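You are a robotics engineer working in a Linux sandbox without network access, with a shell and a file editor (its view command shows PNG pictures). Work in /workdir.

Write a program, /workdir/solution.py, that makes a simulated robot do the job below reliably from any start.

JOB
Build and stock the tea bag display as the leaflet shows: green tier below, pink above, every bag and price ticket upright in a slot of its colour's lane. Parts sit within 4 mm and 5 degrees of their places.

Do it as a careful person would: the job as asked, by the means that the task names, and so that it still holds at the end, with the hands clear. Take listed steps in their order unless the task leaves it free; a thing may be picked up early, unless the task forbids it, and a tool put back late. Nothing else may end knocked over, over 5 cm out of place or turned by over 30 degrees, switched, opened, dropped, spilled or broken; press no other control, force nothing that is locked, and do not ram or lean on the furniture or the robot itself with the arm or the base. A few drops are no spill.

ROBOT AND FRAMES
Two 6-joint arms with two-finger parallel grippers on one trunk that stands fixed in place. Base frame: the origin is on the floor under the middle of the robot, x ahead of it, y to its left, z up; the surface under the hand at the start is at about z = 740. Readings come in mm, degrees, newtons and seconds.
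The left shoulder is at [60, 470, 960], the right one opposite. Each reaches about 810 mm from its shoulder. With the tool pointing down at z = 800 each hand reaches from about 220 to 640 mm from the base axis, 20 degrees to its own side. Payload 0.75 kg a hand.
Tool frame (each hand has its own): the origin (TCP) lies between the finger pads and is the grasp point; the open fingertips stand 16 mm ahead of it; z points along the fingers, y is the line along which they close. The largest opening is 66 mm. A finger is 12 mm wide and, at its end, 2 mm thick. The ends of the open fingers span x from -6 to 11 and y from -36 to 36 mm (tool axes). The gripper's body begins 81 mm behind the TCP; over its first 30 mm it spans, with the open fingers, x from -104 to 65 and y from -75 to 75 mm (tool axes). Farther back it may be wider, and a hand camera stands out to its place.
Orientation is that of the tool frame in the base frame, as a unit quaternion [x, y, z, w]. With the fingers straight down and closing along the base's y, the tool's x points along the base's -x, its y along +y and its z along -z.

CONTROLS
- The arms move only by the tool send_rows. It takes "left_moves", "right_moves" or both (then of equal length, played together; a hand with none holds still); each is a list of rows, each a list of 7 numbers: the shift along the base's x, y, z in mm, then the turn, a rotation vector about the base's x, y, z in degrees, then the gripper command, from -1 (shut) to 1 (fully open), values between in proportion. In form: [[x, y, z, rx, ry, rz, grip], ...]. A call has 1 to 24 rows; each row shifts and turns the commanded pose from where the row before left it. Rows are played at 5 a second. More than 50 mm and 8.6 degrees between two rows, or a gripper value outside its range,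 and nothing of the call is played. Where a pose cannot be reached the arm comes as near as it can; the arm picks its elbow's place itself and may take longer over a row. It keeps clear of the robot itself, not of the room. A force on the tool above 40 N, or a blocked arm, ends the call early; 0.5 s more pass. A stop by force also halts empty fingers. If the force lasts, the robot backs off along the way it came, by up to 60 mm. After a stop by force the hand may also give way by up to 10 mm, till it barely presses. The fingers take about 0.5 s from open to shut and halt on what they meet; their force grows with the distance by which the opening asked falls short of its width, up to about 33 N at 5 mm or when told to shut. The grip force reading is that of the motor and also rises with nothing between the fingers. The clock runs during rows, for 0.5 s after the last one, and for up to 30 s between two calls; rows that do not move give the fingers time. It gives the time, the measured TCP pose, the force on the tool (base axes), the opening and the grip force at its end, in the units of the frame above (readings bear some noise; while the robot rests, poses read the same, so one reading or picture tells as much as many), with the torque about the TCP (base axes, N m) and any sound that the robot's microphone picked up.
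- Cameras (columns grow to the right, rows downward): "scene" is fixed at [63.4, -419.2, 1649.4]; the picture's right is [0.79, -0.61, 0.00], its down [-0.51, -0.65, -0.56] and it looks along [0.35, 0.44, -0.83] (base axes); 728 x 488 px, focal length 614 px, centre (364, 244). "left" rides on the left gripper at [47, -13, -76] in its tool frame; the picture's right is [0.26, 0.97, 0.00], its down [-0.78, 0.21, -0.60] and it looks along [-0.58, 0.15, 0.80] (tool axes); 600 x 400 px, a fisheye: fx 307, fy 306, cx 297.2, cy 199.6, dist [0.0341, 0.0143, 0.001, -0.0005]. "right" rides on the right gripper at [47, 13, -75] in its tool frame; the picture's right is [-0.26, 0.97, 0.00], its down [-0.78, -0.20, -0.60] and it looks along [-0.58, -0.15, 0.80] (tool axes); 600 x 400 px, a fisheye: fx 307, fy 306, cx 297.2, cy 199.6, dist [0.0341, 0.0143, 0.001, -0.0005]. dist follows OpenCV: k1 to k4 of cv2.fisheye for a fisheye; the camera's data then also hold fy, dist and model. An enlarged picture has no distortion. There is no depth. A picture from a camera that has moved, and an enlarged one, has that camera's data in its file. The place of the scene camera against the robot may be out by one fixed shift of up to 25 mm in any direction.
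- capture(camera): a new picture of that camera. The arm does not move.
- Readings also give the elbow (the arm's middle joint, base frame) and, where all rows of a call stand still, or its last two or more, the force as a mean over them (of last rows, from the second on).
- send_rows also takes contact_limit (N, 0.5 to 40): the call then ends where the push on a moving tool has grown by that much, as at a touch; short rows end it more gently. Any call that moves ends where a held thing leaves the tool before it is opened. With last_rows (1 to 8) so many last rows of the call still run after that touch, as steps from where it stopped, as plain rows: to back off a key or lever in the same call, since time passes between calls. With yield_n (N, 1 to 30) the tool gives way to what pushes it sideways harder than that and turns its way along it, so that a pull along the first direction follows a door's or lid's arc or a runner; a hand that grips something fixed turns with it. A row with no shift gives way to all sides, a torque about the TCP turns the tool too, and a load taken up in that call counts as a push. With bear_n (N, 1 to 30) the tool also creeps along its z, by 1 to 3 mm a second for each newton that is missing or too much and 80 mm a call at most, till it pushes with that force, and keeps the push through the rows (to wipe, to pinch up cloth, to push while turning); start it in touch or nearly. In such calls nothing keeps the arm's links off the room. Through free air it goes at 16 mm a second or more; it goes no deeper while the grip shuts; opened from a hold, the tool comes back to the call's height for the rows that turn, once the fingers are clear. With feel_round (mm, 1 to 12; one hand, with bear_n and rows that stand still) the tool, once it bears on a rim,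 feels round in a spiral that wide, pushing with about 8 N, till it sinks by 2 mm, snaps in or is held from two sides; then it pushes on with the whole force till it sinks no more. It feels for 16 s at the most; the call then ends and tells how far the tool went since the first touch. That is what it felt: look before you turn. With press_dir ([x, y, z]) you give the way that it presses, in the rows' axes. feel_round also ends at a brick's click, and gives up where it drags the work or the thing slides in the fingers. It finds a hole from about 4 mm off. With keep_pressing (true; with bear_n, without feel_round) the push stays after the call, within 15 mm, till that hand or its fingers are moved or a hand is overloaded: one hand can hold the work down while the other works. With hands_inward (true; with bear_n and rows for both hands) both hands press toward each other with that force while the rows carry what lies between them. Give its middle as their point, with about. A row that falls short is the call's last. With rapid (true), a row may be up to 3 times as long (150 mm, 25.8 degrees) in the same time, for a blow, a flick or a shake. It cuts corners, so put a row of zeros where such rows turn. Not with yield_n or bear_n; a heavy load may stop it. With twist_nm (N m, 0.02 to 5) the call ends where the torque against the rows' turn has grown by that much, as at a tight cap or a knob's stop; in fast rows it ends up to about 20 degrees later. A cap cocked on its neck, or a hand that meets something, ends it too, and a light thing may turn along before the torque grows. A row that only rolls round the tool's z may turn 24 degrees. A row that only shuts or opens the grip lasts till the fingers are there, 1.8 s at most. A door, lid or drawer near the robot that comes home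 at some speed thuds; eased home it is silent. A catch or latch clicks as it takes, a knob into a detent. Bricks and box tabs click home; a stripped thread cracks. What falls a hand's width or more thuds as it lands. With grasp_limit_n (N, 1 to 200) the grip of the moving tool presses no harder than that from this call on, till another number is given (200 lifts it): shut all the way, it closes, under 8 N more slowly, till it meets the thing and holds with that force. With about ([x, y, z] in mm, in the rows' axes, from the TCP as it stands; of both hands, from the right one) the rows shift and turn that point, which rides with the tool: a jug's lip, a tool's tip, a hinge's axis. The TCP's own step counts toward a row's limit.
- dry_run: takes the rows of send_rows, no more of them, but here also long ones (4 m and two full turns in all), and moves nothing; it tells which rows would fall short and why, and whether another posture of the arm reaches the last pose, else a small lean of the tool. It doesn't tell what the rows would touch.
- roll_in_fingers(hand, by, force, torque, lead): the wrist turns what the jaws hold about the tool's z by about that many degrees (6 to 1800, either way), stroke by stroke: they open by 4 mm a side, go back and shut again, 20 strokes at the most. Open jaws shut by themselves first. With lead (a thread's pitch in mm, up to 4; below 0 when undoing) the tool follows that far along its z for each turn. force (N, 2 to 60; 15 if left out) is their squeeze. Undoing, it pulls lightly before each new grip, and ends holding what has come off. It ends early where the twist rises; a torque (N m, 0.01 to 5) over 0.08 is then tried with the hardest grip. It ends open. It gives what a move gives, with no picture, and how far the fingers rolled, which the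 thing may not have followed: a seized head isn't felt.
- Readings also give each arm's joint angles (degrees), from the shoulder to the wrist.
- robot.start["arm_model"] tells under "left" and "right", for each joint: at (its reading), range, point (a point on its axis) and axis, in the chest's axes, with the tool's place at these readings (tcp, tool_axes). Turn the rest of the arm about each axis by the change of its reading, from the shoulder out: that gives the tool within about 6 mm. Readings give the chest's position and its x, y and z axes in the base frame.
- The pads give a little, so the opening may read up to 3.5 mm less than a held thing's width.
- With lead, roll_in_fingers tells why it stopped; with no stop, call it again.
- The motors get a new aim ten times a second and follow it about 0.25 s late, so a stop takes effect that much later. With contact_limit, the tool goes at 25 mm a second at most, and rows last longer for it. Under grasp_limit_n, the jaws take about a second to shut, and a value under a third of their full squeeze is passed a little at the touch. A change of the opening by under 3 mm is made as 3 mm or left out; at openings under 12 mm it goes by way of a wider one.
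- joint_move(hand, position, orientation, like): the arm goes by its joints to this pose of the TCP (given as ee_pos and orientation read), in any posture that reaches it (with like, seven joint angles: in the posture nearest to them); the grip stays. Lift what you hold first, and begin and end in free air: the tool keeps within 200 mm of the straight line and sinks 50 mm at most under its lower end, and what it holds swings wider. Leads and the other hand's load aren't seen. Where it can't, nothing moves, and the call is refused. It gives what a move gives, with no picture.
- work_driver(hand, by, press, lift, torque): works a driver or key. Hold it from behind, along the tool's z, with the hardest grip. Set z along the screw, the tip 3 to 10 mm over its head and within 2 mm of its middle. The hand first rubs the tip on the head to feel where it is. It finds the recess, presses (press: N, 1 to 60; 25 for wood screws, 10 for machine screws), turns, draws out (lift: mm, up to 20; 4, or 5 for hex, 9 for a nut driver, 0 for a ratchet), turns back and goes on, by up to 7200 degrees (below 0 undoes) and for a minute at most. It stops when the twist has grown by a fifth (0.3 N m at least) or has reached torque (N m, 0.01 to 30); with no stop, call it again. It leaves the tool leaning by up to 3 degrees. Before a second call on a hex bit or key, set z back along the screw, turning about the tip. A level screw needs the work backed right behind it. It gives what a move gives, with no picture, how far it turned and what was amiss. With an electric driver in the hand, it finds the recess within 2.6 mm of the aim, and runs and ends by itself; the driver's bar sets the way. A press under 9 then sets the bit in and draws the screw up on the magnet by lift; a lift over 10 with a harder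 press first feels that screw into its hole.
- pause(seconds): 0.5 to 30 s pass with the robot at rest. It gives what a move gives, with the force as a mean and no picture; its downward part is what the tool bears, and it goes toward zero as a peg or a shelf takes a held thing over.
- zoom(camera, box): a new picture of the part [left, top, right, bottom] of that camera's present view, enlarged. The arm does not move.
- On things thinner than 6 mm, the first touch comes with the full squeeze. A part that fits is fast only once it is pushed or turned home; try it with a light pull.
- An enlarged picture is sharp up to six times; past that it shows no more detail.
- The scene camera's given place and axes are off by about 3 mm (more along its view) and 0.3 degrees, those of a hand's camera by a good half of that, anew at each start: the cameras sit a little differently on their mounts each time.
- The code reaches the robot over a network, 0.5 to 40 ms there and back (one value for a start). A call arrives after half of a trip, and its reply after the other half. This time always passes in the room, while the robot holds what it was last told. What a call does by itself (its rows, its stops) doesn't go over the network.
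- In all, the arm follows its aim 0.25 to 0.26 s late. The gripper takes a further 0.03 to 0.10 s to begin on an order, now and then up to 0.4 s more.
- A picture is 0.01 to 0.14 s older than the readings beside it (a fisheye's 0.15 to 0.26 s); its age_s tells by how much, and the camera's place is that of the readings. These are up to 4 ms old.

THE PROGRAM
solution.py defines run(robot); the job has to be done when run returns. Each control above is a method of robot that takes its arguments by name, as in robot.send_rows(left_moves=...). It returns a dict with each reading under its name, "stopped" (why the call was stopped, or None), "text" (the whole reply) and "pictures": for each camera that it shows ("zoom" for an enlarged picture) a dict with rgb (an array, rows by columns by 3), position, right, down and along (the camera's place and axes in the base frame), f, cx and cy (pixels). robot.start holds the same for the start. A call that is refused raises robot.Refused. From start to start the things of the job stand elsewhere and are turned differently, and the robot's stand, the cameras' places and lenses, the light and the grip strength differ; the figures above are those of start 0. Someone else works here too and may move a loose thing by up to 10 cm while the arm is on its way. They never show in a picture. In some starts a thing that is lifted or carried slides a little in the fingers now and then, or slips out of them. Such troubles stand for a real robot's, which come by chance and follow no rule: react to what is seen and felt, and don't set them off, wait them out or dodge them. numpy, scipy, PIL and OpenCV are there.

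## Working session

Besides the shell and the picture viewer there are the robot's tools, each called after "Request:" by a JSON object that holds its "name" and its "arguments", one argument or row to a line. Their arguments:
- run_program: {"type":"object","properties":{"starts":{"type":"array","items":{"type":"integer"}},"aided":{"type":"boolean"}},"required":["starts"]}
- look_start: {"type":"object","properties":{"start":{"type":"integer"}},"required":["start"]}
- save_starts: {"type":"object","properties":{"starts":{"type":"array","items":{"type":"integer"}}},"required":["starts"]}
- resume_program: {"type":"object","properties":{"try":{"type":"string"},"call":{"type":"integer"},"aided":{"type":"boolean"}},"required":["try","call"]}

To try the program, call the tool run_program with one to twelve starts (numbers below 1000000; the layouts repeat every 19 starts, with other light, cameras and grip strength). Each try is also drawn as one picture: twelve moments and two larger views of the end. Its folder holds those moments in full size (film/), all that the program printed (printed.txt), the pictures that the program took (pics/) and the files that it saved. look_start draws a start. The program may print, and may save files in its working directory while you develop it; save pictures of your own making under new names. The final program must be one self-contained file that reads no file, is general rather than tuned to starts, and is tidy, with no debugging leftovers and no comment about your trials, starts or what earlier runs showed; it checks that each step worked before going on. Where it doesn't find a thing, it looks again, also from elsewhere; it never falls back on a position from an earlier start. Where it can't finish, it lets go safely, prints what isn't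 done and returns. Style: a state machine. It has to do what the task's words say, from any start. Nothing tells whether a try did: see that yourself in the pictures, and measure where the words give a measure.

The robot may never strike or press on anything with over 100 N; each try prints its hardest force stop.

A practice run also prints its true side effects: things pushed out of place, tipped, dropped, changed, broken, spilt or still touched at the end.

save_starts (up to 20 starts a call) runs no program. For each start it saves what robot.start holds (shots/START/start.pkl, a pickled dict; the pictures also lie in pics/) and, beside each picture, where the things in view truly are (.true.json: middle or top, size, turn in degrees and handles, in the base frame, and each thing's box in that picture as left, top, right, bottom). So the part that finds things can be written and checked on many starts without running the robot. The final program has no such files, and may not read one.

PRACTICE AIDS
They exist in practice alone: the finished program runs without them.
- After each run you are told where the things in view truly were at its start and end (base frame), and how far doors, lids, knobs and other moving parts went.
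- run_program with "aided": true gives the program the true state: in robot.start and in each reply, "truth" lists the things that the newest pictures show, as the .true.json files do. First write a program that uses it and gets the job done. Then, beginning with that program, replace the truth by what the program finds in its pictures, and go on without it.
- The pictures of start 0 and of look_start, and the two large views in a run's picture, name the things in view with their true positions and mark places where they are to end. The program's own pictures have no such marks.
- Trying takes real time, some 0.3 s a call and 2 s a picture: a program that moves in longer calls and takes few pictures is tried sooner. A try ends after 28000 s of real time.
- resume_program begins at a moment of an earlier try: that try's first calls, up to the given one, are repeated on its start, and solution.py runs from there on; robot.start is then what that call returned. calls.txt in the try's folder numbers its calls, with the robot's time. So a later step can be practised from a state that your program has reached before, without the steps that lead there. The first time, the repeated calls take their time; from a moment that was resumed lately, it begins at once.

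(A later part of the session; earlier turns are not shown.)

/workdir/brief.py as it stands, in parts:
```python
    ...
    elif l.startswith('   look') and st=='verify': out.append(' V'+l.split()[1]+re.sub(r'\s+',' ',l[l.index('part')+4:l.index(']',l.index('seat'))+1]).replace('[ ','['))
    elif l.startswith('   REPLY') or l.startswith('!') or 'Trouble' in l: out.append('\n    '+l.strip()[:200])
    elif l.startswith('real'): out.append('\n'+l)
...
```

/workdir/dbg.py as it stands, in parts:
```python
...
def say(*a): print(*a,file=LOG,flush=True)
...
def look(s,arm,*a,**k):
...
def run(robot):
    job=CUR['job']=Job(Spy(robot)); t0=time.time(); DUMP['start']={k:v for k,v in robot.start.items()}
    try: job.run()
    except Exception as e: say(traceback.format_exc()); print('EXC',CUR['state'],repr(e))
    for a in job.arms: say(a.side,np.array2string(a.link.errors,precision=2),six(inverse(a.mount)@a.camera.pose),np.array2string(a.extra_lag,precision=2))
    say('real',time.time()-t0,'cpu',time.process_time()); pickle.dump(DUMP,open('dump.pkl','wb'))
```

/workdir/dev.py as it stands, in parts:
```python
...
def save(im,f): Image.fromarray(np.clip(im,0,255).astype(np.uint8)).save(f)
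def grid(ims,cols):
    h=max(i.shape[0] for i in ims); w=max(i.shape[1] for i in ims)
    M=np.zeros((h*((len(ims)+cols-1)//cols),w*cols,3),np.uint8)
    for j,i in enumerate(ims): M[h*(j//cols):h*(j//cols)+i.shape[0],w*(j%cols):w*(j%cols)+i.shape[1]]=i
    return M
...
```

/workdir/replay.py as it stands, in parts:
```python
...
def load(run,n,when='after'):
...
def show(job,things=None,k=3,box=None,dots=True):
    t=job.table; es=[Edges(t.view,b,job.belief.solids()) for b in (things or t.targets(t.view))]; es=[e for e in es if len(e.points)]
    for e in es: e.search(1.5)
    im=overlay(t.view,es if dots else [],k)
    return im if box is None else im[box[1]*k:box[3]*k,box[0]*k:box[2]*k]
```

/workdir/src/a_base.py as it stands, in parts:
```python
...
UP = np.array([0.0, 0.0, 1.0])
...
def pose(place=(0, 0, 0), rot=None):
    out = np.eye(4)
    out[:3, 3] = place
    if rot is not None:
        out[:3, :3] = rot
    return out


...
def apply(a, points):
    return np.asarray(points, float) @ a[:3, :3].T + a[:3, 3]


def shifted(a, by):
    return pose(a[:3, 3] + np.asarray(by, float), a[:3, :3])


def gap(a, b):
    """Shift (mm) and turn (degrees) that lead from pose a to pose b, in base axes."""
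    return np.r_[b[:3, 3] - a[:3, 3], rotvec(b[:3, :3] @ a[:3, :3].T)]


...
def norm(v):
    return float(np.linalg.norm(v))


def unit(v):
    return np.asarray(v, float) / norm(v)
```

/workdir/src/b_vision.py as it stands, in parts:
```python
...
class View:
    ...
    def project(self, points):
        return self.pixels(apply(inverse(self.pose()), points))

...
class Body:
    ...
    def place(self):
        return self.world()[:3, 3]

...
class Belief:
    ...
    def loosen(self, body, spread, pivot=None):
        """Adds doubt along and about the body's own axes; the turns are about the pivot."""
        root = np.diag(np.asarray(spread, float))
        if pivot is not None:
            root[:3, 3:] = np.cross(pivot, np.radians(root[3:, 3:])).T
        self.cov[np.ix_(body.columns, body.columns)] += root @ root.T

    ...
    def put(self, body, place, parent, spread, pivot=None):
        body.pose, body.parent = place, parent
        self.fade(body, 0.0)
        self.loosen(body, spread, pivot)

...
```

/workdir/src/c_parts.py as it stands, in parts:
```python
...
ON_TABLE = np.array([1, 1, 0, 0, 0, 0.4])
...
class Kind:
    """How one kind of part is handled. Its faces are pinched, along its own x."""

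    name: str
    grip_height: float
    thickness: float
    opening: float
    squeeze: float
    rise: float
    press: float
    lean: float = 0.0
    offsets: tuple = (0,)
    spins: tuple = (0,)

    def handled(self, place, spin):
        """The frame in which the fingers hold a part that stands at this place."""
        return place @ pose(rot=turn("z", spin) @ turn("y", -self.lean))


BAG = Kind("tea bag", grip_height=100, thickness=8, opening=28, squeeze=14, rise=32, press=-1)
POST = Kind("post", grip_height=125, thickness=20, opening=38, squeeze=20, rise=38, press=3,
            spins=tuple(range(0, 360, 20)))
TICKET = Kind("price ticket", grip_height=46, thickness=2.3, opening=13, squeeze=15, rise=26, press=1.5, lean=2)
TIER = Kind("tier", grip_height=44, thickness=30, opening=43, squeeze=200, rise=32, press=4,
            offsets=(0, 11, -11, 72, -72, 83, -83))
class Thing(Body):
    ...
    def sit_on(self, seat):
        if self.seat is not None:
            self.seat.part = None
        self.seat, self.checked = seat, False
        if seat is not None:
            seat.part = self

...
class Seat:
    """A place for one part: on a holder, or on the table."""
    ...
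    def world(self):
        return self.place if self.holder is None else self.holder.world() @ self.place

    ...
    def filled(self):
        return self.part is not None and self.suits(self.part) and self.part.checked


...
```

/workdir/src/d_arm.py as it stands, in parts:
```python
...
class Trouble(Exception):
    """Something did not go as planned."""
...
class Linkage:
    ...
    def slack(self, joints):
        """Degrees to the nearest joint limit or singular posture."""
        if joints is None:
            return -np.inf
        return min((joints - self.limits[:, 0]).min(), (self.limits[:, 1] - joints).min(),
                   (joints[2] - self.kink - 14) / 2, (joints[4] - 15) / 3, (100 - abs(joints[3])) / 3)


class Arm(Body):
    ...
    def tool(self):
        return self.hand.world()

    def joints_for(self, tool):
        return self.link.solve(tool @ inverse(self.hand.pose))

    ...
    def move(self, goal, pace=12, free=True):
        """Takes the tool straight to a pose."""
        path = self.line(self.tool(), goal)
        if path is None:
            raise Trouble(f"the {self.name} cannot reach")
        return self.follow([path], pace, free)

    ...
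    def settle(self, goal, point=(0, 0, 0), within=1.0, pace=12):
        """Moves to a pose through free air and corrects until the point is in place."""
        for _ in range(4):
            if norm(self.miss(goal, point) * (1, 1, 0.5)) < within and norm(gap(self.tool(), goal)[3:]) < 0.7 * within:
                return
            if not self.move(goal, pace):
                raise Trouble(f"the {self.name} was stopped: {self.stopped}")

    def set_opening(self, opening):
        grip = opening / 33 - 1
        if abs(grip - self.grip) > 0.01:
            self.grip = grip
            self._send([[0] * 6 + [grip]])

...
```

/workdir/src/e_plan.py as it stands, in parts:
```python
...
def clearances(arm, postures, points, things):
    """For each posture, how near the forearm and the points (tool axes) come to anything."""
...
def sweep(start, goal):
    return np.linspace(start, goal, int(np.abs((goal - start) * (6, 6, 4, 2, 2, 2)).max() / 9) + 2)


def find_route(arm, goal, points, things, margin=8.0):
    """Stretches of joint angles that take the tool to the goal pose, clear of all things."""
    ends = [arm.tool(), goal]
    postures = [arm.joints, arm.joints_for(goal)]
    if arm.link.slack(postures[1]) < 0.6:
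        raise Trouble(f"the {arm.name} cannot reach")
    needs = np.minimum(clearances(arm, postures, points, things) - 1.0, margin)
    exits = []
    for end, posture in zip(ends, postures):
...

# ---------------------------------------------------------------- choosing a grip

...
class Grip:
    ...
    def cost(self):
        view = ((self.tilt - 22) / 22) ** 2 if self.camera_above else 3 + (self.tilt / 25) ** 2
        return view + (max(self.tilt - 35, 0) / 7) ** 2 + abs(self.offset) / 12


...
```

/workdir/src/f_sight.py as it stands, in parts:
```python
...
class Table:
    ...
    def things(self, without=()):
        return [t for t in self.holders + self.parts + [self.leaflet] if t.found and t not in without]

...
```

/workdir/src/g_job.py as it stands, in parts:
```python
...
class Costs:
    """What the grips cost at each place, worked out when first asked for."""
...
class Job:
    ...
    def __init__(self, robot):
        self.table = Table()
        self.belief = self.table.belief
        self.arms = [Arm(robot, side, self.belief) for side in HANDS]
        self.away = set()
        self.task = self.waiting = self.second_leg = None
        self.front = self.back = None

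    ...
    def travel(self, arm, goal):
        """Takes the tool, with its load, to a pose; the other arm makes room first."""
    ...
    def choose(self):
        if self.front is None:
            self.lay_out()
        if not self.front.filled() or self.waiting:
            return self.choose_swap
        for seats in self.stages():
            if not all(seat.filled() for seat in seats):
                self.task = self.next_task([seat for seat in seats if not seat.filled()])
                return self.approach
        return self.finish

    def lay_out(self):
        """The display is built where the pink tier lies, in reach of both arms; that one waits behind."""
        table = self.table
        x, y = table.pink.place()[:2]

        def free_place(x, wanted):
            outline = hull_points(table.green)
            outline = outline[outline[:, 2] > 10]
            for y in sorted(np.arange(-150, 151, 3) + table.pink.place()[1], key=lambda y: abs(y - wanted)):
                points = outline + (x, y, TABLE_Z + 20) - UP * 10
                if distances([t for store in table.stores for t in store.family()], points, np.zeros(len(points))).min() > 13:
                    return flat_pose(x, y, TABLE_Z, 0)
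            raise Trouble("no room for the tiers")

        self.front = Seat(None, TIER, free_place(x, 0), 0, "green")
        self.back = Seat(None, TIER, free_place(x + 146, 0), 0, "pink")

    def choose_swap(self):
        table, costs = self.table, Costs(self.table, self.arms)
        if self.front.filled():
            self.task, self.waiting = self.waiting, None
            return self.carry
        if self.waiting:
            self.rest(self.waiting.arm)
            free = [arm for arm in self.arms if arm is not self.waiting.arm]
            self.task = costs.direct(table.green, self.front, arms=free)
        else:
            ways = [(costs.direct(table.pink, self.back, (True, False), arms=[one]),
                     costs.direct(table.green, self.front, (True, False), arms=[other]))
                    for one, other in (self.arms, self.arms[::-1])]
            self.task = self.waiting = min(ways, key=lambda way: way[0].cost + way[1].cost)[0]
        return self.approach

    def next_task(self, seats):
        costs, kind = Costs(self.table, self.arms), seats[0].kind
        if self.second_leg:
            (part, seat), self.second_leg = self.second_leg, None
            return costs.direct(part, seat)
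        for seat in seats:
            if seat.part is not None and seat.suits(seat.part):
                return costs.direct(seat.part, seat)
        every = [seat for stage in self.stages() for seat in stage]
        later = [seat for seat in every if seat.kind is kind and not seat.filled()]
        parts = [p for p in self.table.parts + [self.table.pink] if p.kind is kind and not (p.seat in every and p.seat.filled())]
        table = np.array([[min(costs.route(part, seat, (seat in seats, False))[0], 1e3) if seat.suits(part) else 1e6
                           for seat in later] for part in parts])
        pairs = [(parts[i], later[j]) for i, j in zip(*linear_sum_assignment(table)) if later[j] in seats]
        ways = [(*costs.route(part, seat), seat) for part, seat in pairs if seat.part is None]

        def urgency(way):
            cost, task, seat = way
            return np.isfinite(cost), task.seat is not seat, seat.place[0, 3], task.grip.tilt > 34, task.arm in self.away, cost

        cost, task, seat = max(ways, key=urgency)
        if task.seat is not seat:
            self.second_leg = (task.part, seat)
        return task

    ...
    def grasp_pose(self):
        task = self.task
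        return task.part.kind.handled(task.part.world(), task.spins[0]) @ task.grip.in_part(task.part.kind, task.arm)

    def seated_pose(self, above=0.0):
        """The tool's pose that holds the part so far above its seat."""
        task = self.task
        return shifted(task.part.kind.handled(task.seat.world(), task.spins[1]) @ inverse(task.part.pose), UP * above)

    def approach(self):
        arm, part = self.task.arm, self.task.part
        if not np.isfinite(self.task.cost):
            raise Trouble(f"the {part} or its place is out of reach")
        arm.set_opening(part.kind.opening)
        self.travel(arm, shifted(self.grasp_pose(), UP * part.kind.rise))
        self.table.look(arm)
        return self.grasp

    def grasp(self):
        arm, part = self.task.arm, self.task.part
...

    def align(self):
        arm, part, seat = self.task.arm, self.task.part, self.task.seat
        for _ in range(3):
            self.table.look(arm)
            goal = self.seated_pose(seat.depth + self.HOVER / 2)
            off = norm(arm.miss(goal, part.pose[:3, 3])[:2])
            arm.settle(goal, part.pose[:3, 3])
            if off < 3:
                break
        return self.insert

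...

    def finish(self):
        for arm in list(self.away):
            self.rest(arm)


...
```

```bash
cd /workdir; python3 - <<'E'
def sub(f,a,b,n=1):
    s=open(f).read(); assert a in s,(f,a); open(f,'w').write(s.replace(a,b,n))
f='src/e_plan.py'
s=open(f).read()
i,j=s.index('def find_route'),s.index('# ---------------------------------------------------------------- choosing a grip')
s=s[:i]+'''def exits_from(arm, tool):
    """Ways out of a pose: none, straight ones, and a rise after which the shoulder lifts the arm."""
    home = unit((arm.link.shoulder - tool[:3, 3]) * (1, 1, 0))
    asides = [np.zeros(3)] + [way * far for way in (home, np.array([-1.0, 0, 0])) for far in (50, 110)]
    asides += [np.array([0, side * 70.0, 0]) for side in (1, -1)]
    heights = (0, 25, 45, 65, 90, 125, 170)
    lines = [arm.line(tool, shifted(tool, aside + UP * up)) for aside in asides for up in heights]
    lifts = [np.vstack([line, sweep(line[-1], line[-1] - (0, by, 0, 0, 0, 0))[1:]])
             for line in lines[:3] if line is not None for by in (7, 14, 22)]
    return [arm.joints_for(tool)[None]] + [line for line in lines[1:] if line is not None] + lifts


def find_route(arm, goal, points, things):
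    """Stretches of joint angles that take the tool to the goal pose, clear of all things."""
    ends = [arm.tool(), goal]
    if arm.link.slack(arm.joints_for(goal)) < 0.6:
        raise Trouble(f"the {arm.name} cannot reach")
    exits = [exits_from(arm, end) for end in ends]
    at_ends = clearances(arm, [ways[0][0] for ways in exits], points, things) - 1.0
    straight = arm.line(*ends)
    if straight is not None and norm(gap(*ends)[:3]) < 150:
        if clearances(arm, straight, points, things).min() >= min(*at_ends, 8):
            return [straight]

    @functools.cache
    def room(end, index):
        return clearances(arm, exits[end][index], points, things)

    def exit_clear(end, index, margin):
        return room(end, index).min() >= min(at_ends[end], margin, 8) and (index == 0 or room(end, index)[-1] >= margin)

    def length(pair):
        out, back = exits[0][pair[0]], exits[1][pair[1]]
        steps = np.diff([out[0], out[-1], back[-1], back[0]], axis=0) * (6, 5, 3, 1, 1, 1)
        return np.linalg.norm(steps, axis=1).sum() + 40 * np.count_nonzero(pair)

    pairs = sorted(itertools.product(*(range(len(ways)) for ways in exits)), key=length)
    for margin, tries in ((22, 120), (10, 600), (4, 2000)):
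        usable = (pair for pair in pairs if exit_clear(0, pair[0], margin) and exit_clear(1, pair[1], margin))
        for first, last in itertools.islice(usable, tries):
            across = sweep(exits[0][first][-1], exits[1][last][-1])
            ramp = np.arange(len(across)) * 2.0
            need = np.minimum(np.minimum(at_ends[0] + ramp + 99 * first, at_ends[1] + ramp[::-1] + 99 * last), margin)
            if all((clearances(arm, across[part], points, things) >= need[part]).all()
                   for part in (slice(None, None, 6), slice(None))):
                return [s for s in (exits[0][first], across, exits[1][last][::-1]) if len(s) > 1]
    raise Trouble(f"the {arm.name} finds no free way")


'''+s[j:]
s=s.replace("abs(self.offset) / 12","(self.offset / 18) ** 2")
open(f,'w').write(s)
f='src/g_job.py'
s=open(f).read()
i,j=s.index('    def choose_swap'),s.index('    def next_task')
s=s[:i]+'''    def choose_swap(self):
        """One hand holds the pink tier aside while the other brings the green one to the front."""
        table, costs = self.table, Costs(self.table, self.arms)
        if self.waiting and self.front.filled():
            self.task, self.waiting = self.waiting, None
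            return self.carry
        if self.waiting:
            self.rest(self.waiting.arm)
            free = [arm for arm in self.arms if arm is not self.waiting.arm]
            self.task = costs.direct(table.green, self.front, arms=free)
        elif self.front.filled():
            self.task = costs.direct(table.pink, self.back)
        else:
            ways = []
            for one, other in (self.arms, self.arms[::-1]):
                rest = costs.direct(table.green, self.front, (True, False), arms=[other]).cost
                direct, by_stack = (costs.direct(table.pink, seat, (True, False), arms=[one])
                                    for seat in (self.back, self.stack))
                onward = costs.direct(table.pink, self.back, (False, False), self.stack).cost
                ways += [(rest + direct.cost, direct), (rest + by_stack.cost + onward, by_stack)]
            self.task = self.waiting = min(ways, key=lambda way: way[0])[1]
        return self.approach

'''+s[j:]
s=s.replace('''        if not self.front.filled() or self.waiting:
''','''        if not self.front.filled() or self.waiting or self.stack.part:
''')
s=s.replace('''        self.back = Seat(None, TIER, free_place(x + 146, 0), 0, "pink")
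''','''        self.back = Seat(None, TIER, free_place(x + 144, 0), 0, "pink")
        self.stack = Seat(None, TIER, shifted(self.front.place, UP * 40), 0, "pink")
''')
s=s.replace("self.front = self.back = None","self.front = self.back = self.stack = None")
open(f,'w').write(s)
E
(timeout 560 ./py mock.py 0 1 2 3 4 5 6 7 8 > o1.txt 2>&1 & timeout 560 ./py mock.py 9 10 11 12 13 14 15 16 17 18 > o2.txt 2>&1; wait); cat o1.txt o2.txt | cut -c1-420
```

```text
0 22 35s calls 303 rows 3215 [365.  30.] Rp:34o-11(6) Lg:22(4) Rr:34(5) Ry:15(3) Lb:22(3) Lb:15(4) Rr:22(5) Ry:15(4) Rp:50(12) Rp:22(2) Rp:40(5) Rp:22(2) Lp:22(3) Ly:22(3) Lr:15(2) Rb:22(3) Rb:15(3) Ly:15(4) Lr:15(3) Lr:22(6) Lb:22(6) Ly:22(6)
1 22 37s calls 302 rows 3275 [352. -22.] Lp:28(4) Rg:28(5) Lb:28(4) Ly:15(4) Rr:22(3) Rr:15(4) Lb:22(4) Ly:15(4) Rp:34(5) Rp:15(3) Rp:28(3) Rp:22(2) Rp:22(3) Ry:22(3) Rb:22(3) Lr:15(3) Lr:15(3) Rb:15(4) Ry:15(3) Lb:22(8) Lr:8(7) Ly:15(7)
2 22 34s calls 304 rows 3255 [362.   1.] Lp:28(4) Rg:34o-11(6) Lb:28(4) Ly:15(3) Rr:28(4) Rr:22(4) Ry:15(4) Lb:22(4) Rp:40(6) Rp:15(2) Rp:34(3) Rp:22(1) Lp:28(4) Ly:22(3) Lr:15(3) Rb:22(3) Rb:15(3) Ry:22(3) Lr:15(3) Lb:22(7) Lr:22(7) Ly:22(6)
3 23 35s calls 316 rows 3411 [409. -26.] Lp:22(3) Rg:28o-11(5) Rp:34o-11(6) Lb:40(6) Rr:28(4) Ry:15(3) Rr:22(4) Lb:34(5) Ly:15(4) Rp:40(6) Rp:8(3) Rp:34(4) Rp:22(2) Rp:34o-11(6) Ry:28(3) Rb:28(3) Lr:28(3) Ly:28(4) Lr:22(3) Rb:15(3) Lb:28(8) Lr:22(6) Ly:22(6)
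4 23 37s calls 311 rows 3333 [376. -25.] Lp:15(3) Rg:22(4) Rp:22(3) Rr:22(4) Lb:34(4) Ly:15(3) Lb:28(4) Ly:15(4) Rr:15(4) Rp:40(5) Rp:15(2) Rp:28(3) Rp:22(2) Rp:22(3) Rb:15(3) Ry:22(3) Lr:22(3) Lr:15(3) Ry:15(3) Rb:15(3) Lb:28(7) Ly:22(6) Lr:22(6)
5 24 34s calls 326 rows 3475 [380.  37.] Rp:15(3) Lg:22(4) Lp:22(4) Lb:22(3) Lr:15(3) Ry:22(3) Rr:28(5) Ry:15(4) Lb:15(4) Rp:22(2) Lp:28(3) Rp:15(2) Rp:40(6) Rp:15(2) Lp:22(3) Lr:15(3) Ly:22(3) Rb:22(3) Rr:40(7) Rb:15(3) Ly:15(3) Lb:22(7) Lr:22(7) Ly:22(7)
6 22 34s calls 300 rows 3250 [360. -24.] Lp:28o11(5) Rg:22(4) Lb:34(4) Ly:22(3) Rr:22(3) Rr:15(4) Lb:28(4) Ly:15(4) Rp:34(5) Rp:15(2) Rp:28(3) Rp:22(2) Rp:22(3) Rb:15(3) Ry:22(3) Lr:34(5) Lr:15(3) Ry:15(3) Rb:15(3) Lb:28(7) Lr:22(7) Ly:22(6)
7 24 41s calls 328 rows 3498 [353.  76.] Rp:22(3) Lg:15(4) Lp:15(3) Lr:15(3) Lb:15(3) Ry:22(4) Rr:34(8) Ry:22(4) Lb:15(3) Rp:15(3) Lp:22(2) Rp:22(3) Rp:50(12) Rp:15(2) Lp:15(3) Lr:15(3) Ly:15(3) Rb:22(3) Rr:45(11) Rb:22(3) Ly:15(3) Lb:15(7) Lr:22(7) Ly:22(7)
8 22 34s calls 301 rows 3242 [362.  -1.] Lp:28(4) Rg:34o-11(6) Lb:28(4) Rr:28(5) Ry:15(3) Rr:22(4) Ly:8(4) Lb:22(4) Rp:40(6) Rp:15(2) Rp:34(3) Rp:22(1) Rp:28(4) Ry:22(3) Rb:15(3) Lr:15(3) Ly:22(4) Lr:15(3) Rb:15(3) Lb:22(9) Lr:8(7) Ly:15(7)
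9 24 38s calls 327 rows 3500 [367.  37.] Rp:22(3) Lg:22(3) Lp:22(3) Lb:22(3) Rr:34(5) Ry:22(3) Rr:28(5) Ry:15(4) Lb:15(3) Rp:22(2) Lp:28(3) Rp:15(2) Rp:40(5) Rp:22(2) Lp:22(3) Lr:34(9) Ly:22(3) Rb:22(3) Rb:15(3) Ly:15(4) Lr:15(3) Ly:22(6) Lb:22(6) Lr:22(6)
10 24 31s calls 303 rows 3270 [424. -35.] Lp:22(3) Rg:28o-72(24) Rp:40o-11(9) Lb:45(9) Rr:28(4) Ry:15(3) Rr:22(4) Lb:34(5) Ly:22(4) Rp:45(8) Rp:15(2) Rp:28(4) Rp:22(2) Rp:40o-11(9) Ry:28(3) Rb:22(3) Lr:28(3) Ly:28(5) Lr:22(3) Rb:15(3) Lb:34(9) Lr:8(8) Ly:0(inf) !!! approach the yellow price ticket or its place is out of reach
11 22 34s calls 302 rows 3201 [360.  13.] Rp:28(4) Lg:22(4) Rr:28(4) Ry:15(3) Lb:22(4) Lb:15(4) Rr:22(4) Ry:15(4) Rp:45(8) Rp:15(2) Rp:34(4) Rp:22(2) Lp:28(3) Lr:15(3) Ly:22(3) Rb:22(3) Rb:15(3) Ly:15(3) Lr:15(3) Lb:22(7) Lr:22(7) Ly:22(7)
12 22 35s calls 300 rows 3201 [370. -44.] Lp:34o11(5) Rg:22(4) Lb:40(6) Ly:22(3) Rr:22(3) Rr:15(4) Lb:28(5) Ly:15(4) Rp:34(4) Rp:15(2) Rp:28(3) Rp:22(2) Rp:28(3) Rb:15(3) Ry:22(3) Lr:22(3) Lr:15(3) Ry:15(3) Rb:15(3) Lb:34(12) Lr:8(7) Ly:15(7)
13 22 32s calls 300 rows 3150 [374.   0.] Rp:28o-11(4) Lg:34o11(6) Rr:28(4) Lb:28(4) Ly:15(4) Lb:22(4) Rr:22(4) Ry:15(4) Rp:45(7) Rp:15(2) Rp:34(3) Rp:22(1) Lp:28o11(4) Ly:22(3) Lr:15(3) Rb:15(3) Rb:15(3) Ry:22(3) Lr:15(3) Lb:22(7) Lr:22(7) Ly:22(7)
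14 24 30s calls 332 rows 3502 [413.  23.] Rp:22(3) Lg:34o11(6) Lp:40o11(7) Rr:40(6) Lb:28(4) Ly:15(3) Lb:22(4) Rr:34(5) Ry:15(3) Rp:22(4) Lp:34(3) Rp:15(3) Rp:40(6) Rp:22(2) Lp:40o11(6) Ly:28(4) Lr:22(2) Rb:22(3) Ry:28(4) Rb:22(3) Lr:15(3) Ly:8(7) Lb:22(6) Lr:22(6)
15 25 35s calls 339 rows 3657 [360. -98.] Lp:28(3) Rg:15(3) Rp:15(3) Rr:15(4) Ry:15(3) Rb:15(3) Lb:40(7) Ly:22(4) Lr:15(4) Rp:28(4) Rp:15(3) Rp:22(3) Rp:22(2) Rp:15(3) Lb*:22(3) Rb:22(3) Rb:15(4) Ry:15(3) Lr:28(3) Ly:34(5) Rr:15(3) Lb*:15(7) Rb:22(10) Ly:22(7) Lr:15(7)
16 22 34s calls 299 rows 3167 [372.   0.] Rp:28o-11(4) Lg:34o11(6) Rr:28(4) Ry:15(3) Lb:28(4) Ly:15(4) Lb:22(4) Rr:22(4) Rp:45(8) Rp:15(2) Rp:34(4) Rp:22(2) Lp:28o11(4) Ly:22(3) Lr:22(3) Rb:15(3) Ry:22(3) Rb:22(3) Lr:15(3) Lb:22(7) Lr:22(7) Ly:22(6)
17 25 48s calls 341 rows 3641 [349.  97.] Rp:22(3) Lg:15(3) Lp:15(3) Lb:15(3) Lr:15(3) Ry:28(4) Rr:40(6) Ry:22(4) Rb:15(4) Rp:22(3) Lp:22(2) Rp:15(2) Lp:22(2) Rp:22(2) Rp:15(2) Lp:15(3) Ly:15(3) Lr:15(3) Rb:34(4) Rr:50(15) Lb:15(3) Ly:15(3) Ly:15(6) Lb:22(6) Lr:22(6)
18 22 38s calls 299 rows 3240 [357. -15.] Lp:28(4) Rg:22(3) Lb:28(4) Ly:15(4) Rr:22(3) Rr:15(4) Lb:22(4) Ly:15(4) Rp:40(5) Rp:15(2) Rp:28(4) Rp:22(2) Rp:28(3) Rb:15(3) Ry:22(3) Lr:22(3) Lr:15(3) Ry:15(3) Rb:22(3) Lb:22(8) Lr:15(7) Ly:22(7)
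```

```bash
cd /workdir; cat > /tmp/a.py <<'E'
from replay import *
ims=[]
for n in (44,45,49,53,54,58):
    job,arm,part=load('013_start0',n); v=job.table.view
    pts=apply(part.world(),[(0,0,z) for z in (10,30,50,70,90,110,130)]); px=v.project(pts).round().astype(int)
    print(n,round(v.light),[ (round(v.image[y,x].sum()/v.light,2)) for x,y in px if 0<=x<600 and 0<=y<400], 'finger',np.round(np.percentile(v.image[330:400,100:500].sum(2)/v.light,[10,30,50]),2))
    ims.append(show(job,k=1))
save(grid(ims,3),'/tmp/m.png')
E
./py /tmp/a.py
```

```text
44 255 [np.float32(1.72), np.float32(1.57), np.float32(1.39), np.float32(1.05), np.float32(0.89), np.float32(2.24), np.float32(2.35)] finger [0.25 0.6  0.79]
45 227 [np.float32(1.75), np.float32(1.59), np.float32(1.35), np.float32(1.04), np.float32(0.88), np.float32(1.54), np.float32(1.64)] finger [0.29 0.37 0.45]
49 190 [np.float32(1.98), np.float32(1.71), np.float32(1.7), np.float32(1.91), np.float32(2.03), np.float32(1.53), np.float32(1.32)] finger [0.27 0.38 0.5 ]
53 270 [np.float32(1.41), np.float32(1.58), np.float32(1.66), np.float32(1.75), np.float32(1.84), np.float32(1.92), np.float32(1.95)] finger [0.31 0.39 0.56]
54 232 [np.float32(1.19), np.float32(1.3), np.float32(1.32), np.float32(1.38), np.float32(1.43), np.float32(1.45), np.float32(1.36)] finger [0.27 0.37 0.42]
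58 279 [np.float32(2.21), np.float32(2.1), np.float32(2.24), np.float32(2.42), np.float32(2.12), np.float32(2.04), np.float32(1.98)] finger [0.3  0.37 0.53]
```

View /tmp/m.png

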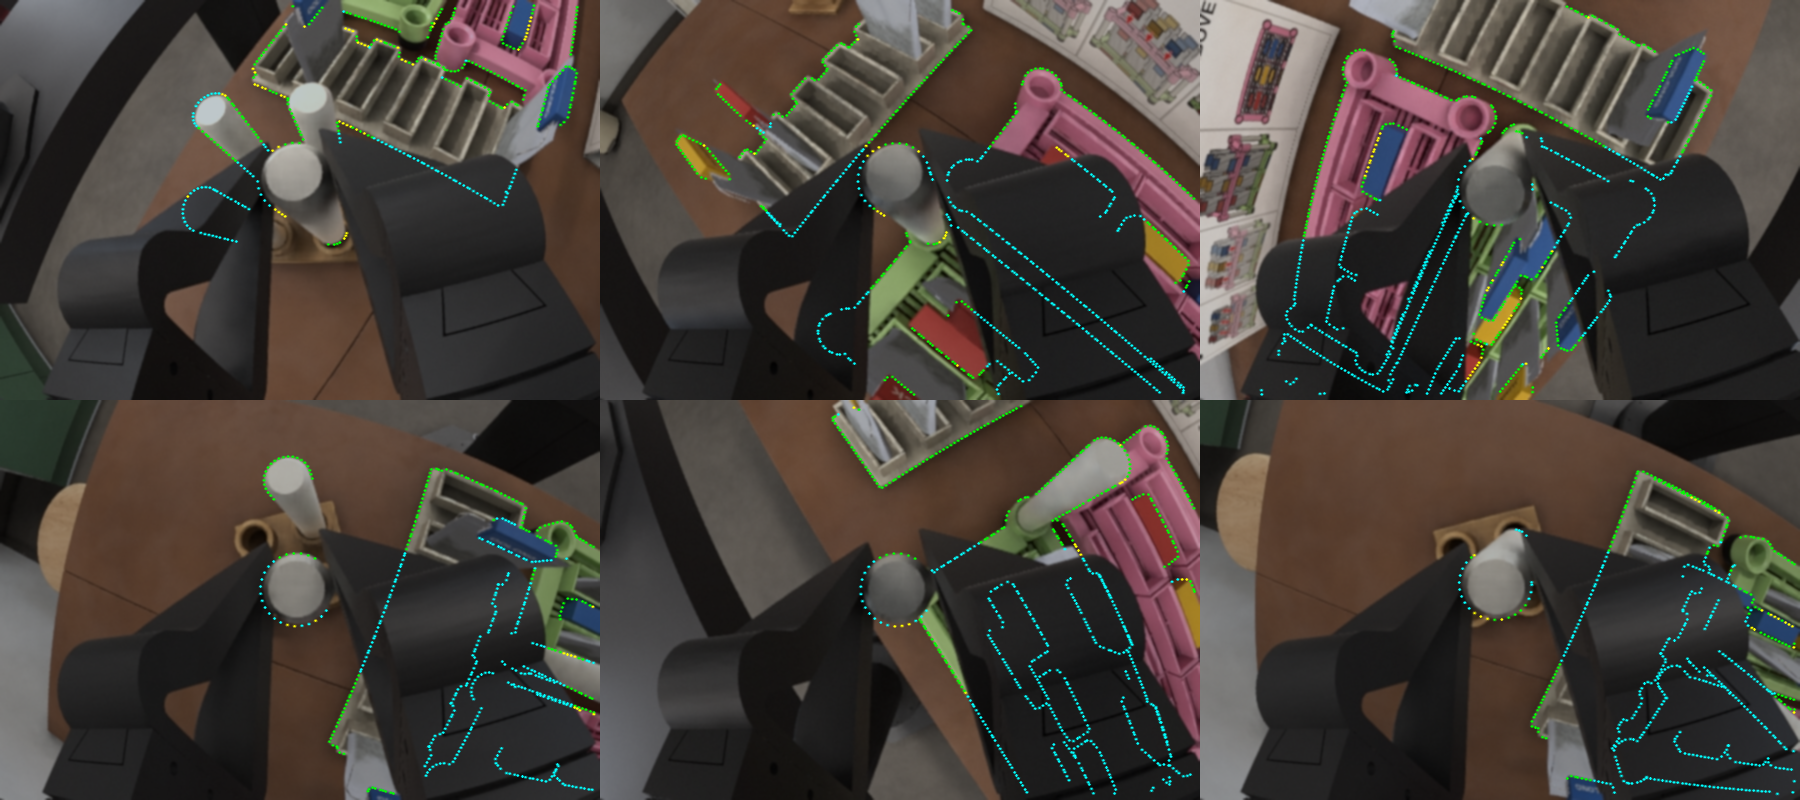

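```bash
cd /workdir; python3 - <<'E'
def sub(f,a,b,n=1):
    s=open(f).read(); assert a in s,(f,a); open(f,'w').write(s.replace(a,b,n))
f='src/c_parts.py'
sub(f,'''    press: float
''','''    aim: float
    press: float
''')
sub(f,'rise=32, press=-1)','rise=32, aim=1.4, press=-2)')
sub(f,'rise=38, press=3,','rise=38, aim=1.1, press=3,')
sub(f,'rise=26, press=1.5','rise=26, aim=0.8, press=1.5')
sub(f,'rise=32, press=4,','rise=32, aim=1.2, press=4,')
f='src/d_arm.py'
sub(f,"(1, 1, 0.5)) < within and norm(gap(self.tool(), goal)[3:]) < 0.7 * within","(1, 1, 0.3)) < within and norm(gap(self.tool(), goal)[3:]) < within")
f='src/g_job.py'
s=open(f).read()
i,j=s.index('    def align'),s.index('    def finish')
s=s[:i]+'''    def offset(self):
        """Where the foot of the held part is, from its seat."""
        return self.task.part.place() - self.task.seat.world()[:3, 3]

    def align(self):
        arm, part, seat = self.task.arm, self.task.part, self.task.seat
        for _ in range(3):
            self.table.look(arm)
            off = norm(self.offset()[:2])
            arm.settle(self.seated_pose(seat.depth + self.HOVER / 2), part.pose[:3, 3], part.kind.aim if seat.depth else 3)
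            if off < 4:
                break
        return self.insert

    def insert(self):
        arm, part, seat = self.task.arm, self.task.part, self.task.seat
        floor = -part.kind.press
        for _ in range(4):
            before = self.offset()[2]
            aim = max(before - 14, floor)
            arm.move(self.seated_pose(aim), 5, free=False)
            if aim == floor or before - self.offset()[2] < 3:
                break
        if self.offset()[2] > max(seat.depth / 2, 5) + max(floor, 0):
            raise Trouble(f"the {part} did not go in")
        if floor > 0:
            arm.settle(self.seated_pose(floor), part.pose[:3, 3], part.kind.aim)
        return self.release

    def release(self):
        arm, part, seat = self.task.arm, self.task.part, self.task.seat
        aside = np.clip(self.offset() * (1, 1, 0), -3, 3) * (part.kind is BAG)
        arm.set_opening(part.kind.opening)
        arm.load = None
        part.sit_on(seat)
        spread = ON_TABLE * 3 if seat.holder is None else (0.5, 0.5, 0.5, 0.3, 0.3, 0.5)
        self.belief.put(part, shifted(seat.place, aside), seat.holder, spread if part.kind is TIER else (1, 0.7, 1, 0.7, 1.5, 1.5))
        arm.move(shifted(arm.tool(), UP * part.kind.rise), 12)
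        return self.verify

    def verify(self):
        arm, part, seat = self.task.arm, self.task.part, self.task.seat
        self.table.look(arm)
        part.checked = True
        return self.choose

'''+s[j:]
s=s.replace('''        self.travel(arm, shifted(self.grasp_pose(), UP * part.kind.rise))
        self.table.look(arm)
''','''        self.travel(arm, shifted(self.grasp_pose(), UP * part.kind.rise))
        if part.kind is not TIER:
            self.belief.loosen(part, (1.2, 1.0, 0.2, 0.4, 0.4, 1.0))
        self.table.look(arm)
''')
open(f,'w').write(s)
f='dbg.py'
sub(f,"""    except Exception as e: say(traceback.format_exc()); print('EXC',CUR['state'],repr(e))
""","""    except Exception as e:
        say('!'+repr(e)); say('#'+traceback.format_exc().replace('\\n','\\n#')); print('EXC',CUR['state'],repr(e))
        try: robot.pause(seconds=1); robot.capture(camera='scene'); robot.capture(camera=job.task.arm.side)
        except Exception: pass
""")
sub('brief.py',"l.startswith('!') or 'Trouble' in l","l.startswith('!')")
E
./py mock.py 0 | cut -c1-200; ./build.sh dbg.py
```

```text
0 22 35s calls 301 rows 3151 [365.  30.] Rp:34o-11(6) Lg:22(4) Rr:34(5) Ry:15(3) Lb:22(3) Lb:15(4) Rr:22(5) Ry:15(4) Rp:50(12) Rp:22(2) Rp:40(5) Rp:22(2) Lp:22(3) Ly:22(3) Lr:15(2) Rb:22(3) Rb:15(3) L
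1619 solution.py
```

Request:
{"name": "run_program", "arguments": {
  "starts": [0,1,2,3,5,10],
  "aided": true
}}

```text
start 0: the program ran to its end; ended at 992 s after 475 calls; force stops 0; side effects: none; picture: runs/017_start0/film.png
truly, at the start (base frame, mm): green rack tier middle [539.0, 53.0, 761.0], turned -88.0 degrees; pink rack tier middle [365.0, 39.0, 761.0], turned -91.0 degrees; yellow-tagged tea bag middle [355.0, 312.0, 799.0], turned -90.0 degrees; red-tagged tea bag middle [401.0, 312.0, 799.0], turned -90.0 degrees; blue-tagged tea bag middle [447.0, 312.0, 799.0], turned -90.0 degrees; blue-tagged tea bag middle [493.0, 312.0, 799.0], turned -90.0 degrees; yellow-tagged tea bag middle [539.0, 312.0, 799.0], turned -90.0 degrees; red-tagged tea bag middle [585.0, 312.0, 799.0], turned -90.0 degrees; red-tagged tea bag middle [310.0, -192.0, 799.0], turned -91.0 degrees; blue-tagged tea bag middle [356.0, -193.0, 799.0], turned -91.0 degrees; yellow-tagged tea bag middle [402.0, -193.0, 799.0], turned -91.0 degrees; red-tagged tea bag middle [448.0, -194.0, 799.0], turned -91.0 degrees; yellow-tagged tea bag middle [494.0, -195.0, 799.0], turned -91.0 degrees; blue-tagged tea bag middle [540.0, -195.0, 799.0], turned -91.0 degrees; rack post middle [378.0, -319.0, 815.0], turned -58.0 degrees; rack post middle [418.0, -294.0, 815.0], turned -58.0 degrees
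truly, at the end (base frame, mm): green rack tier middle [364.0, 28.0, 761.0], turned -91.0 degrees; pink rack tier middle [365.0, 27.0, 900.0], turned -90.0 degrees; yellow-tagged tea bag middle [391.0, 27.0, 954.0], turned -90.0 degrees; red-tagged tea bag middle [391.0, 109.0, 954.0], turned -91.0 degrees; blue-tagged tea bag middle [338.0, -54.0, 816.0], turned -91.0 degrees; blue-tagged tea bag middle [389.0, -54.0, 816.0], turned -91.0 degrees; yellow-tagged tea bag middle [340.0, 28.0, 954.0], turned -91.0 degrees; red-tagged tea bag middle [341.0, 109.0, 954.0], turned -90.0 degrees; blue-tagged tea bag middle [389.0, -55.0, 954.0], turned -90.0 degrees; yellow-tagged tea bag middle [390.0, 29.0, 816.0], turned -91.0 degrees; red-tagged tea bag middle [341.0, 111.0, 816.0], turned -91.0 degrees; yellow-tagged tea bag middle [339.0, 28.0, 816.0], turned -90.0 degrees; blue-tagged tea bag middle [339.0, -56.0, 954.0], turned -90.0 degrees; rack post middle [413.0, -117.0, 829.0], turned -41.0 degrees; rack post middle [313.0, -117.0, 829.0], turned -40.0 degrees; rack post middle [315.0, 173.0, 829.0], turned 179.0 degrees

start 1: the program ran to its end; ended at 1000 s after 464 calls; force stops 0; side effects: none; picture: runs/017_start1/film.png
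truly, at the start (base frame, mm): green rack tier middle [531.0, -35.0, 761.0], turned -85.0 degrees; pink rack tier middle [352.0, -31.0, 761.0], turned -90.0 degrees; yellow-tagged tea bag middle [325.0, 200.0, 799.0], turned -86.0 degrees; red-tagged tea bag middle [371.0, 204.0, 799.0], turned -86.0 degrees; blue-tagged tea bag middle [417.0, 207.0, 799.0], turned -86.0 degrees; blue-tagged tea bag middle [463.0, 211.0, 799.0], turned -86.0 degrees; yellow-tagged tea bag middle [509.0, 214.0, 799.0], turned -86.0 degrees; red-tagged tea bag middle [555.0, 218.0, 799.0], turned -86.0 degrees; red-tagged tea bag middle [348.0, -289.0, 799.0], turned -89.0 degrees; blue-tagged tea bag middle [394.0, -288.0, 799.0], turned -89.0 degrees; yellow-tagged tea bag middle [440.0, -287.0, 799.0], turned -89.0 degrees; red-tagged tea bag middle [486.0, -286.0, 799.0], turned -89.0 degrees; yellow-tagged tea bag middle [532.0, -285.0, 799.0], turned -89.0 degrees; blue-tagged tea bag middle [578.0, -284.0, 799.0], turned -89.0 degrees; rack post middle [564.0, -415.0, 815.0], turned -99.0 degrees; rack post middle [612.0, -422.0, 815.0], turned -99.0 degrees
truly, at the end (base frame, mm): green rack tier middle [348.0, -22.0, 761.0], turned -89.0 degrees; pink rack tier middle [348.0, -21.0, 900.0], turned -89.0 degrees; yellow-tagged tea bag middle [322.0, -22.0, 816.0], turned -90.0 degrees; red-tagged tea bag middle [323.0, 61.0, 954.0], turned -90.0 degrees; blue-tagged tea bag middle [324.0, -105.0, 816.0], turned -90.0 degrees; blue-tagged tea bag middle [374.0, -106.0, 816.0], turned -90.0 degrees; yellow-tagged tea bag middle [373.0, -19.0, 816.0], turned -90.0 degrees; red-tagged tea bag middle [374.0, 62.0, 954.0], turned -90.0 degrees; red-tagged tea bag middle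 [322.0, 62.0, 816.0], turned -90.0 degrees; blue-tagged tea bag middle [375.0, -103.0, 954.0], turned -89.0 degrees; yellow-tagged tea bag middle [374.0, -21.0, 954.0], turned -89.0 degrees; red-tagged tea bag middle [373.0, 61.0, 816.0], turned -90.0 degrees; yellow-tagged tea bag middle [325.0, -19.0, 954.0], turned -89.0 degrees; blue-tagged tea bag middle [324.0, -104.0, 954.0], turned -89.0 degrees; rack post middle [396.0, 124.0, 829.0], turned 31.0 degrees; rack post middle [296.0, 123.0, 829.0], turned 71.0 degrees

start 2: the program ran to its end; ended at 929 s after 439 calls; force stops 0; side effects: blue ticket is still touched; picture: runs/017_start2/film.png
truly, at the start (base frame, mm): green rack tier middle [538.0, -13.0, 761.0], turned -87.0 degrees; pink rack tier middle [362.0, -2.0, 761.0], turned -86.0 degrees; yellow-tagged tea bag middle [333.0, 260.0, 799.0], turned -93.0 degrees; red-tagged tea bag middle [379.0, 257.0, 799.0], turned -93.0 degrees; blue-tagged tea bag middle [425.0, 255.0, 799.0], turned -93.0 degrees; blue-tagged tea bag middle [471.0, 253.0, 799.0], turned -93.0 degrees; yellow-tagged tea bag middle [517.0, 251.0, 799.0], turned -93.0 degrees; red-tagged tea bag middle [563.0, 249.0, 799.0], turned -93.0 degrees; red-tagged tea bag middle [361.0, -252.0, 799.0], turned -88.0 degrees; blue-tagged tea bag middle [407.0, -251.0, 799.0], turned -88.0 degrees; yellow-tagged tea bag middle [453.0, -249.0, 799.0], turned -88.0 degrees; red-tagged tea bag middle [499.0, -248.0, 799.0], turned -88.0 degrees; yellow-tagged tea bag middle [545.0, -246.0, 799.0], turned -88.0 degrees; blue-tagged tea bag middle [591.0, -245.0, 799.0], turned -88.0 degrees; rack post middle [441.0, -345.0, 815.0], turned -89.0 degrees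; rack post middle [489.0, -345.0, 815.0], turned -89.0 degrees
truly, at the end (base frame, mm): green rack tier middle [362.0, -5.0, 761.0], turned -90.0 degrees; pink rack tier middle [362.0, -11.0, 901.0], turned -90.0 degrees; blue-tagged tea bag middle [337.0, -89.0, 815.0], turned -90.0 degrees; blue-tagged tea bag middle [386.0, -88.0, 815.0], turned -90.0 degrees; yellow-tagged tea bag middle [388.0, -13.0, 955.0], turned -90.0 degrees; red-tagged tea bag middle [338.0, 71.0, 955.0], turned -90.0 degrees; blue-tagged tea bag middle [337.0, -95.0, 955.0], turned -90.0 degrees; yellow-tagged tea bag middle [337.0, -6.0, 815.0], turned -91.0 degrees; red-tagged tea bag middle [337.0, 79.0, 815.0], turned -90.0 degrees; blue-tagged tea bag middle [387.0, -93.0, 955.0], turned -90.0 degrees; rack post middle [312.0, 137.0, 830.0], turned 89.0 degrees; rack post middle [412.0, -153.0, 830.0], turned 11.0 degrees; rack post middle [312.0, -153.0, 830.0], turned -50.0 degrees; red price ticket middle [559.0, 392.0, 769.0], turned -70.0 degrees; blue price ticket middle [303.0, -96.0, 940.0], turned -91.0 degrees; slotted stand middle [475.0, -248.0, 753.0], turned -88.0 degrees
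EXC insert Trouble('the blue price ticket did not go in')

start 3: the program ran to its end; ended at 105 s after 47 calls; force stops 0; side effects: none; picture: runs/017_start3/film.png
truly, at the start (base frame, mm): green rack tier middle [570.0, -67.0, 761.0], turned -89.0 degrees; pink rack tier middle [409.0, -41.0, 761.0], turned -92.0 degrees; yellow-tagged tea bag middle [391.0, 195.0, 799.0], turned -87.0 degrees; red-tagged tea bag middle [437.0, 198.0, 799.0], turned -87.0 degrees; blue-tagged tea bag middle [483.0, 200.0, 799.0], turned -87.0 degrees; blue-tagged tea bag middle [529.0, 203.0, 799.0], turned -87.0 degrees; yellow-tagged tea bag middle [575.0, 205.0, 799.0], turned -87.0 degrees; red-tagged tea bag middle [621.0, 208.0, 799.0], turned -87.0 degrees; red-tagged tea bag middle [375.0, -300.0, 799.0], turned -89.0 degrees; blue-tagged tea bag middle [421.0, -299.0, 799.0], turned -89.0 degrees; yellow-tagged tea bag middle [467.0, -297.0, 799.0], turned -89.0 degrees; red-tagged tea bag middle [513.0, -296.0, 799.0], turned -89.0 degrees; yellow-tagged tea bag middle [559.0, -295.0, 799.0], turned -89.0 degrees; blue-tagged tea bag middle [605.0, -294.0, 799.0], turned -89.0 degrees; rack post middle [592.0, -436.0, 815.0], turned -98.0 degrees; rack post middle [640.0, -442.0, 815.0], turned -98.0 degrees
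truly, at the end (base frame, mm): green rack tier middle [570.0, -67.0, 761.0], turned -89.0 degrees; pink rack tier middle [409.0, -41.0, 761.0], turned -92.0 degrees; yellow-tagged tea bag middle [391.0, 195.0, 799.0], turned -87.0 degrees; red-tagged tea bag middle [437.0, 198.0, 799.0], turned -87.0 degrees; blue-tagged tea bag middle [483.0, 200.0, 799.0], turned -87.0 degrees; blue-tagged tea bag middle [529.0, 203.0, 799.0], turned -87.0 degrees; yellow-tagged tea bag middle [575.0, 205.0, 799.0], turned -87.0 degrees; red-tagged tea bag middle [621.0, 208.0, 799.0], turned -87.0 degrees; red-tagged tea bag middle [375.0, -300.0, 799.0], turned -89.0 degrees; blue-tagged tea bag middle [421.0, -299.0, 799.0], turned -89.0 degrees; yellow-tagged tea bag middle [467.0, -297.0, 799.0], turned -89.0 degrees; red-tagged tea bag middle [513.0, -296.0, 799.0], turned -89.0 degrees; yellow-tagged tea bag middle [559.0, -295.0, 799.0], turned -89.0 degrees; blue-tagged tea bag middle [605.0, -294.0, 799.0], turned -89.0 degrees; rack post middle [592.0, -436.0, 815.0], turned -98.0 degrees; rack post middle [640.0, -442.0, 815.0], turned -98.0 degrees
EXC survey Trouble('not found: post stand')

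start 5: the program ran to its end; ended at 1024 s after 489 calls; force stops 0; side effects: yellow bag is still touched; picture: runs/017_start5/film.png
truly, at the start (base frame, mm): green rack tier middle [535.0, 50.0, 761.0], turned -90.0 degrees; pink rack tier middle [380.0, 49.0, 761.0], turned -90.0 degrees; yellow-tagged tea bag middle [313.0, 313.0, 799.0], turned -93.0 degrees; red-tagged tea bag middle [359.0, 311.0, 799.0], turned -93.0 degrees; blue-tagged tea bag middle [405.0, 308.0, 799.0], turned -93.0 degrees; blue-tagged tea bag middle [451.0, 306.0, 799.0], turned -93.0 degrees; yellow-tagged tea bag middle [497.0, 303.0, 799.0], turned -93.0 degrees; red-tagged tea bag middle [543.0, 300.0, 799.0], turned -93.0 degrees; red-tagged tea bag middle [309.0, -191.0, 799.0], turned -87.0 degrees; blue-tagged tea bag middle [355.0, -188.0, 799.0], turned -87.0 degrees; yellow-tagged tea bag middle [401.0, -186.0, 799.0], turned -87.0 degrees; red-tagged tea bag middle [447.0, -183.0, 799.0], turned -87.0 degrees; yellow-tagged tea bag middle [493.0, -181.0, 799.0], turned -87.0 degrees; blue-tagged tea bag middle [539.0, -178.0, 799.0], turned -87.0 degrees; rack post middle [486.0, -332.0, 815.0], turned -83.0 degrees; rack post middle [533.0, -327.0, 815.0], turned -83.0 degrees
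truly, at the end (base frame, mm): green rack tier middle [380.0, 39.0, 761.0], turned -90.0 degrees; pink rack tier middle [380.0, 39.0, 900.0], turned -90.0 degrees; yellow-tagged tea bag middle [361.0, 36.0, 976.0], turned -91.0 degrees; blue-tagged tea bag middle [355.0, -45.0, 816.0], turned -90.0 degrees; blue-tagged tea bag middle [404.0, -45.0, 816.0], turned -90.0 degrees; yellow-tagged tea bag middle [407.0, 36.0, 954.0], turned -90.0 degrees; red-tagged tea bag middle [355.0, 124.0, 954.0], turned -90.0 degrees; blue-tagged tea bag middle [356.0, -43.0, 954.0], turned -90.0 degrees; yellow-tagged tea bag middle [356.0, 39.0, 816.0], turned -90.0 degrees; red-tagged tea bag middle [355.0, 120.0, 816.0], turned -90.0 degrees; yellow-tagged tea bag middle [406.0, 38.0, 816.0], turned -90.0 degrees; blue-tagged tea bag middle [405.0, -43.0, 954.0], turned -90.0 degrees; rack post middle [429.0, -106.0, 829.0], turned 50.0 degrees; rack post middle [329.0, -106.0, 829.0], turned -9.0 degrees; rack post middle [330.0, 184.0, 829.0], turned -89.0 degrees; red price ticket middle [452.0, 451.0, 769.0], turned -82.0 degrees
EXC insert Trouble('the yellow tea bag did not go in')

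start 10: the program ran to its end; ended at 100 s after 47 calls; force stops 0; side effects: tier high is still touched; blue bag is still touched; picture: runs/017_start10/film.png
truly, at the start (base frame, mm): green rack tier middle [584.0, -42.0, 761.0], turned -87.0 degrees; pink rack tier middle [424.0, -50.0, 761.0], turned -90.0 degrees; yellow-tagged tea bag middle [384.0, 187.0, 799.0], turned -87.0 degrees; red-tagged tea bag middle [430.0, 189.0, 799.0], turned -87.0 degrees; blue-tagged tea bag middle [475.0, 192.0, 799.0], turned -87.0 degrees; blue-tagged tea bag middle [521.0, 194.0, 799.0], turned -87.0 degrees; yellow-tagged tea bag middle [567.0, 196.0, 799.0], turned -87.0 degrees; red-tagged tea bag middle [613.0, 198.0, 799.0], turned -87.0 degrees; red-tagged tea bag middle [376.0, -308.0, 799.0], turned -89.0 degrees; blue-tagged tea bag middle [422.0, -307.0, 799.0], turned -89.0 degrees; yellow-tagged tea bag middle [468.0, -306.0, 799.0], turned -89.0 degrees; red-tagged tea bag middle [514.0, -305.0, 799.0], turned -89.0 degrees; yellow-tagged tea bag middle [560.0, -303.0, 799.0], turned -89.0 degrees; blue-tagged tea bag middle [606.0, -302.0, 799.0], turned -89.0 degrees; rack post middle [547.0, -413.0, 815.0], turned -114.0 degrees; rack post middle [591.0, -433.0, 815.0], turned -114.0 degrees
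truly, at the end (base frame, mm): green rack tier middle [584.0, -42.0, 761.0], turned -87.0 degrees; pink rack tier middle [269.0, 499.0, 1106.0], turned -90.0 degrees; yellow-tagged tea bag middle [384.0, 187.0, 799.0], turned -87.0 degrees; red-tagged tea bag middle [430.0, 189.0, 799.0], turned -87.0 degrees; blue-tagged tea bag middle [475.0, 192.0, 799.0], turned -87.0 degrees; blue-tagged tea bag middle [521.0, 194.0, 799.0], turned -87.0 degrees; yellow-tagged tea bag middle [567.0, 196.0, 799.0], turned -87.0 degrees; red-tagged tea bag middle [613.0, 198.0, 799.0], turned -87.0 degrees; red-tagged tea bag middle [376.0, -308.0, 800.0], turned -89.0 degrees; blue-tagged tea bag middle [422.0, -307.0, 799.0], turned -89.0 degrees; yellow-tagged tea bag middle [468.0, -306.0, 799.0], turned -89.0 degrees; red-tagged tea bag middle [514.0, -305.0, 799.0], turned -89.0 degrees; yellow-tagged tea bag middle [560.0, -304.0, 799.0], turned -89.0 degrees; blue-tagged tea bag middle [608.0, -301.0, 800.0], turned -89.0 degrees; rack post middle [547.0, -413.0, 815.0], turned -114.0 degrees; rack post middle [591.0, -433.0, 815.0], turned -114.0 degrees
EXC grasp Trouble('the fingers missed the green tier')
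```

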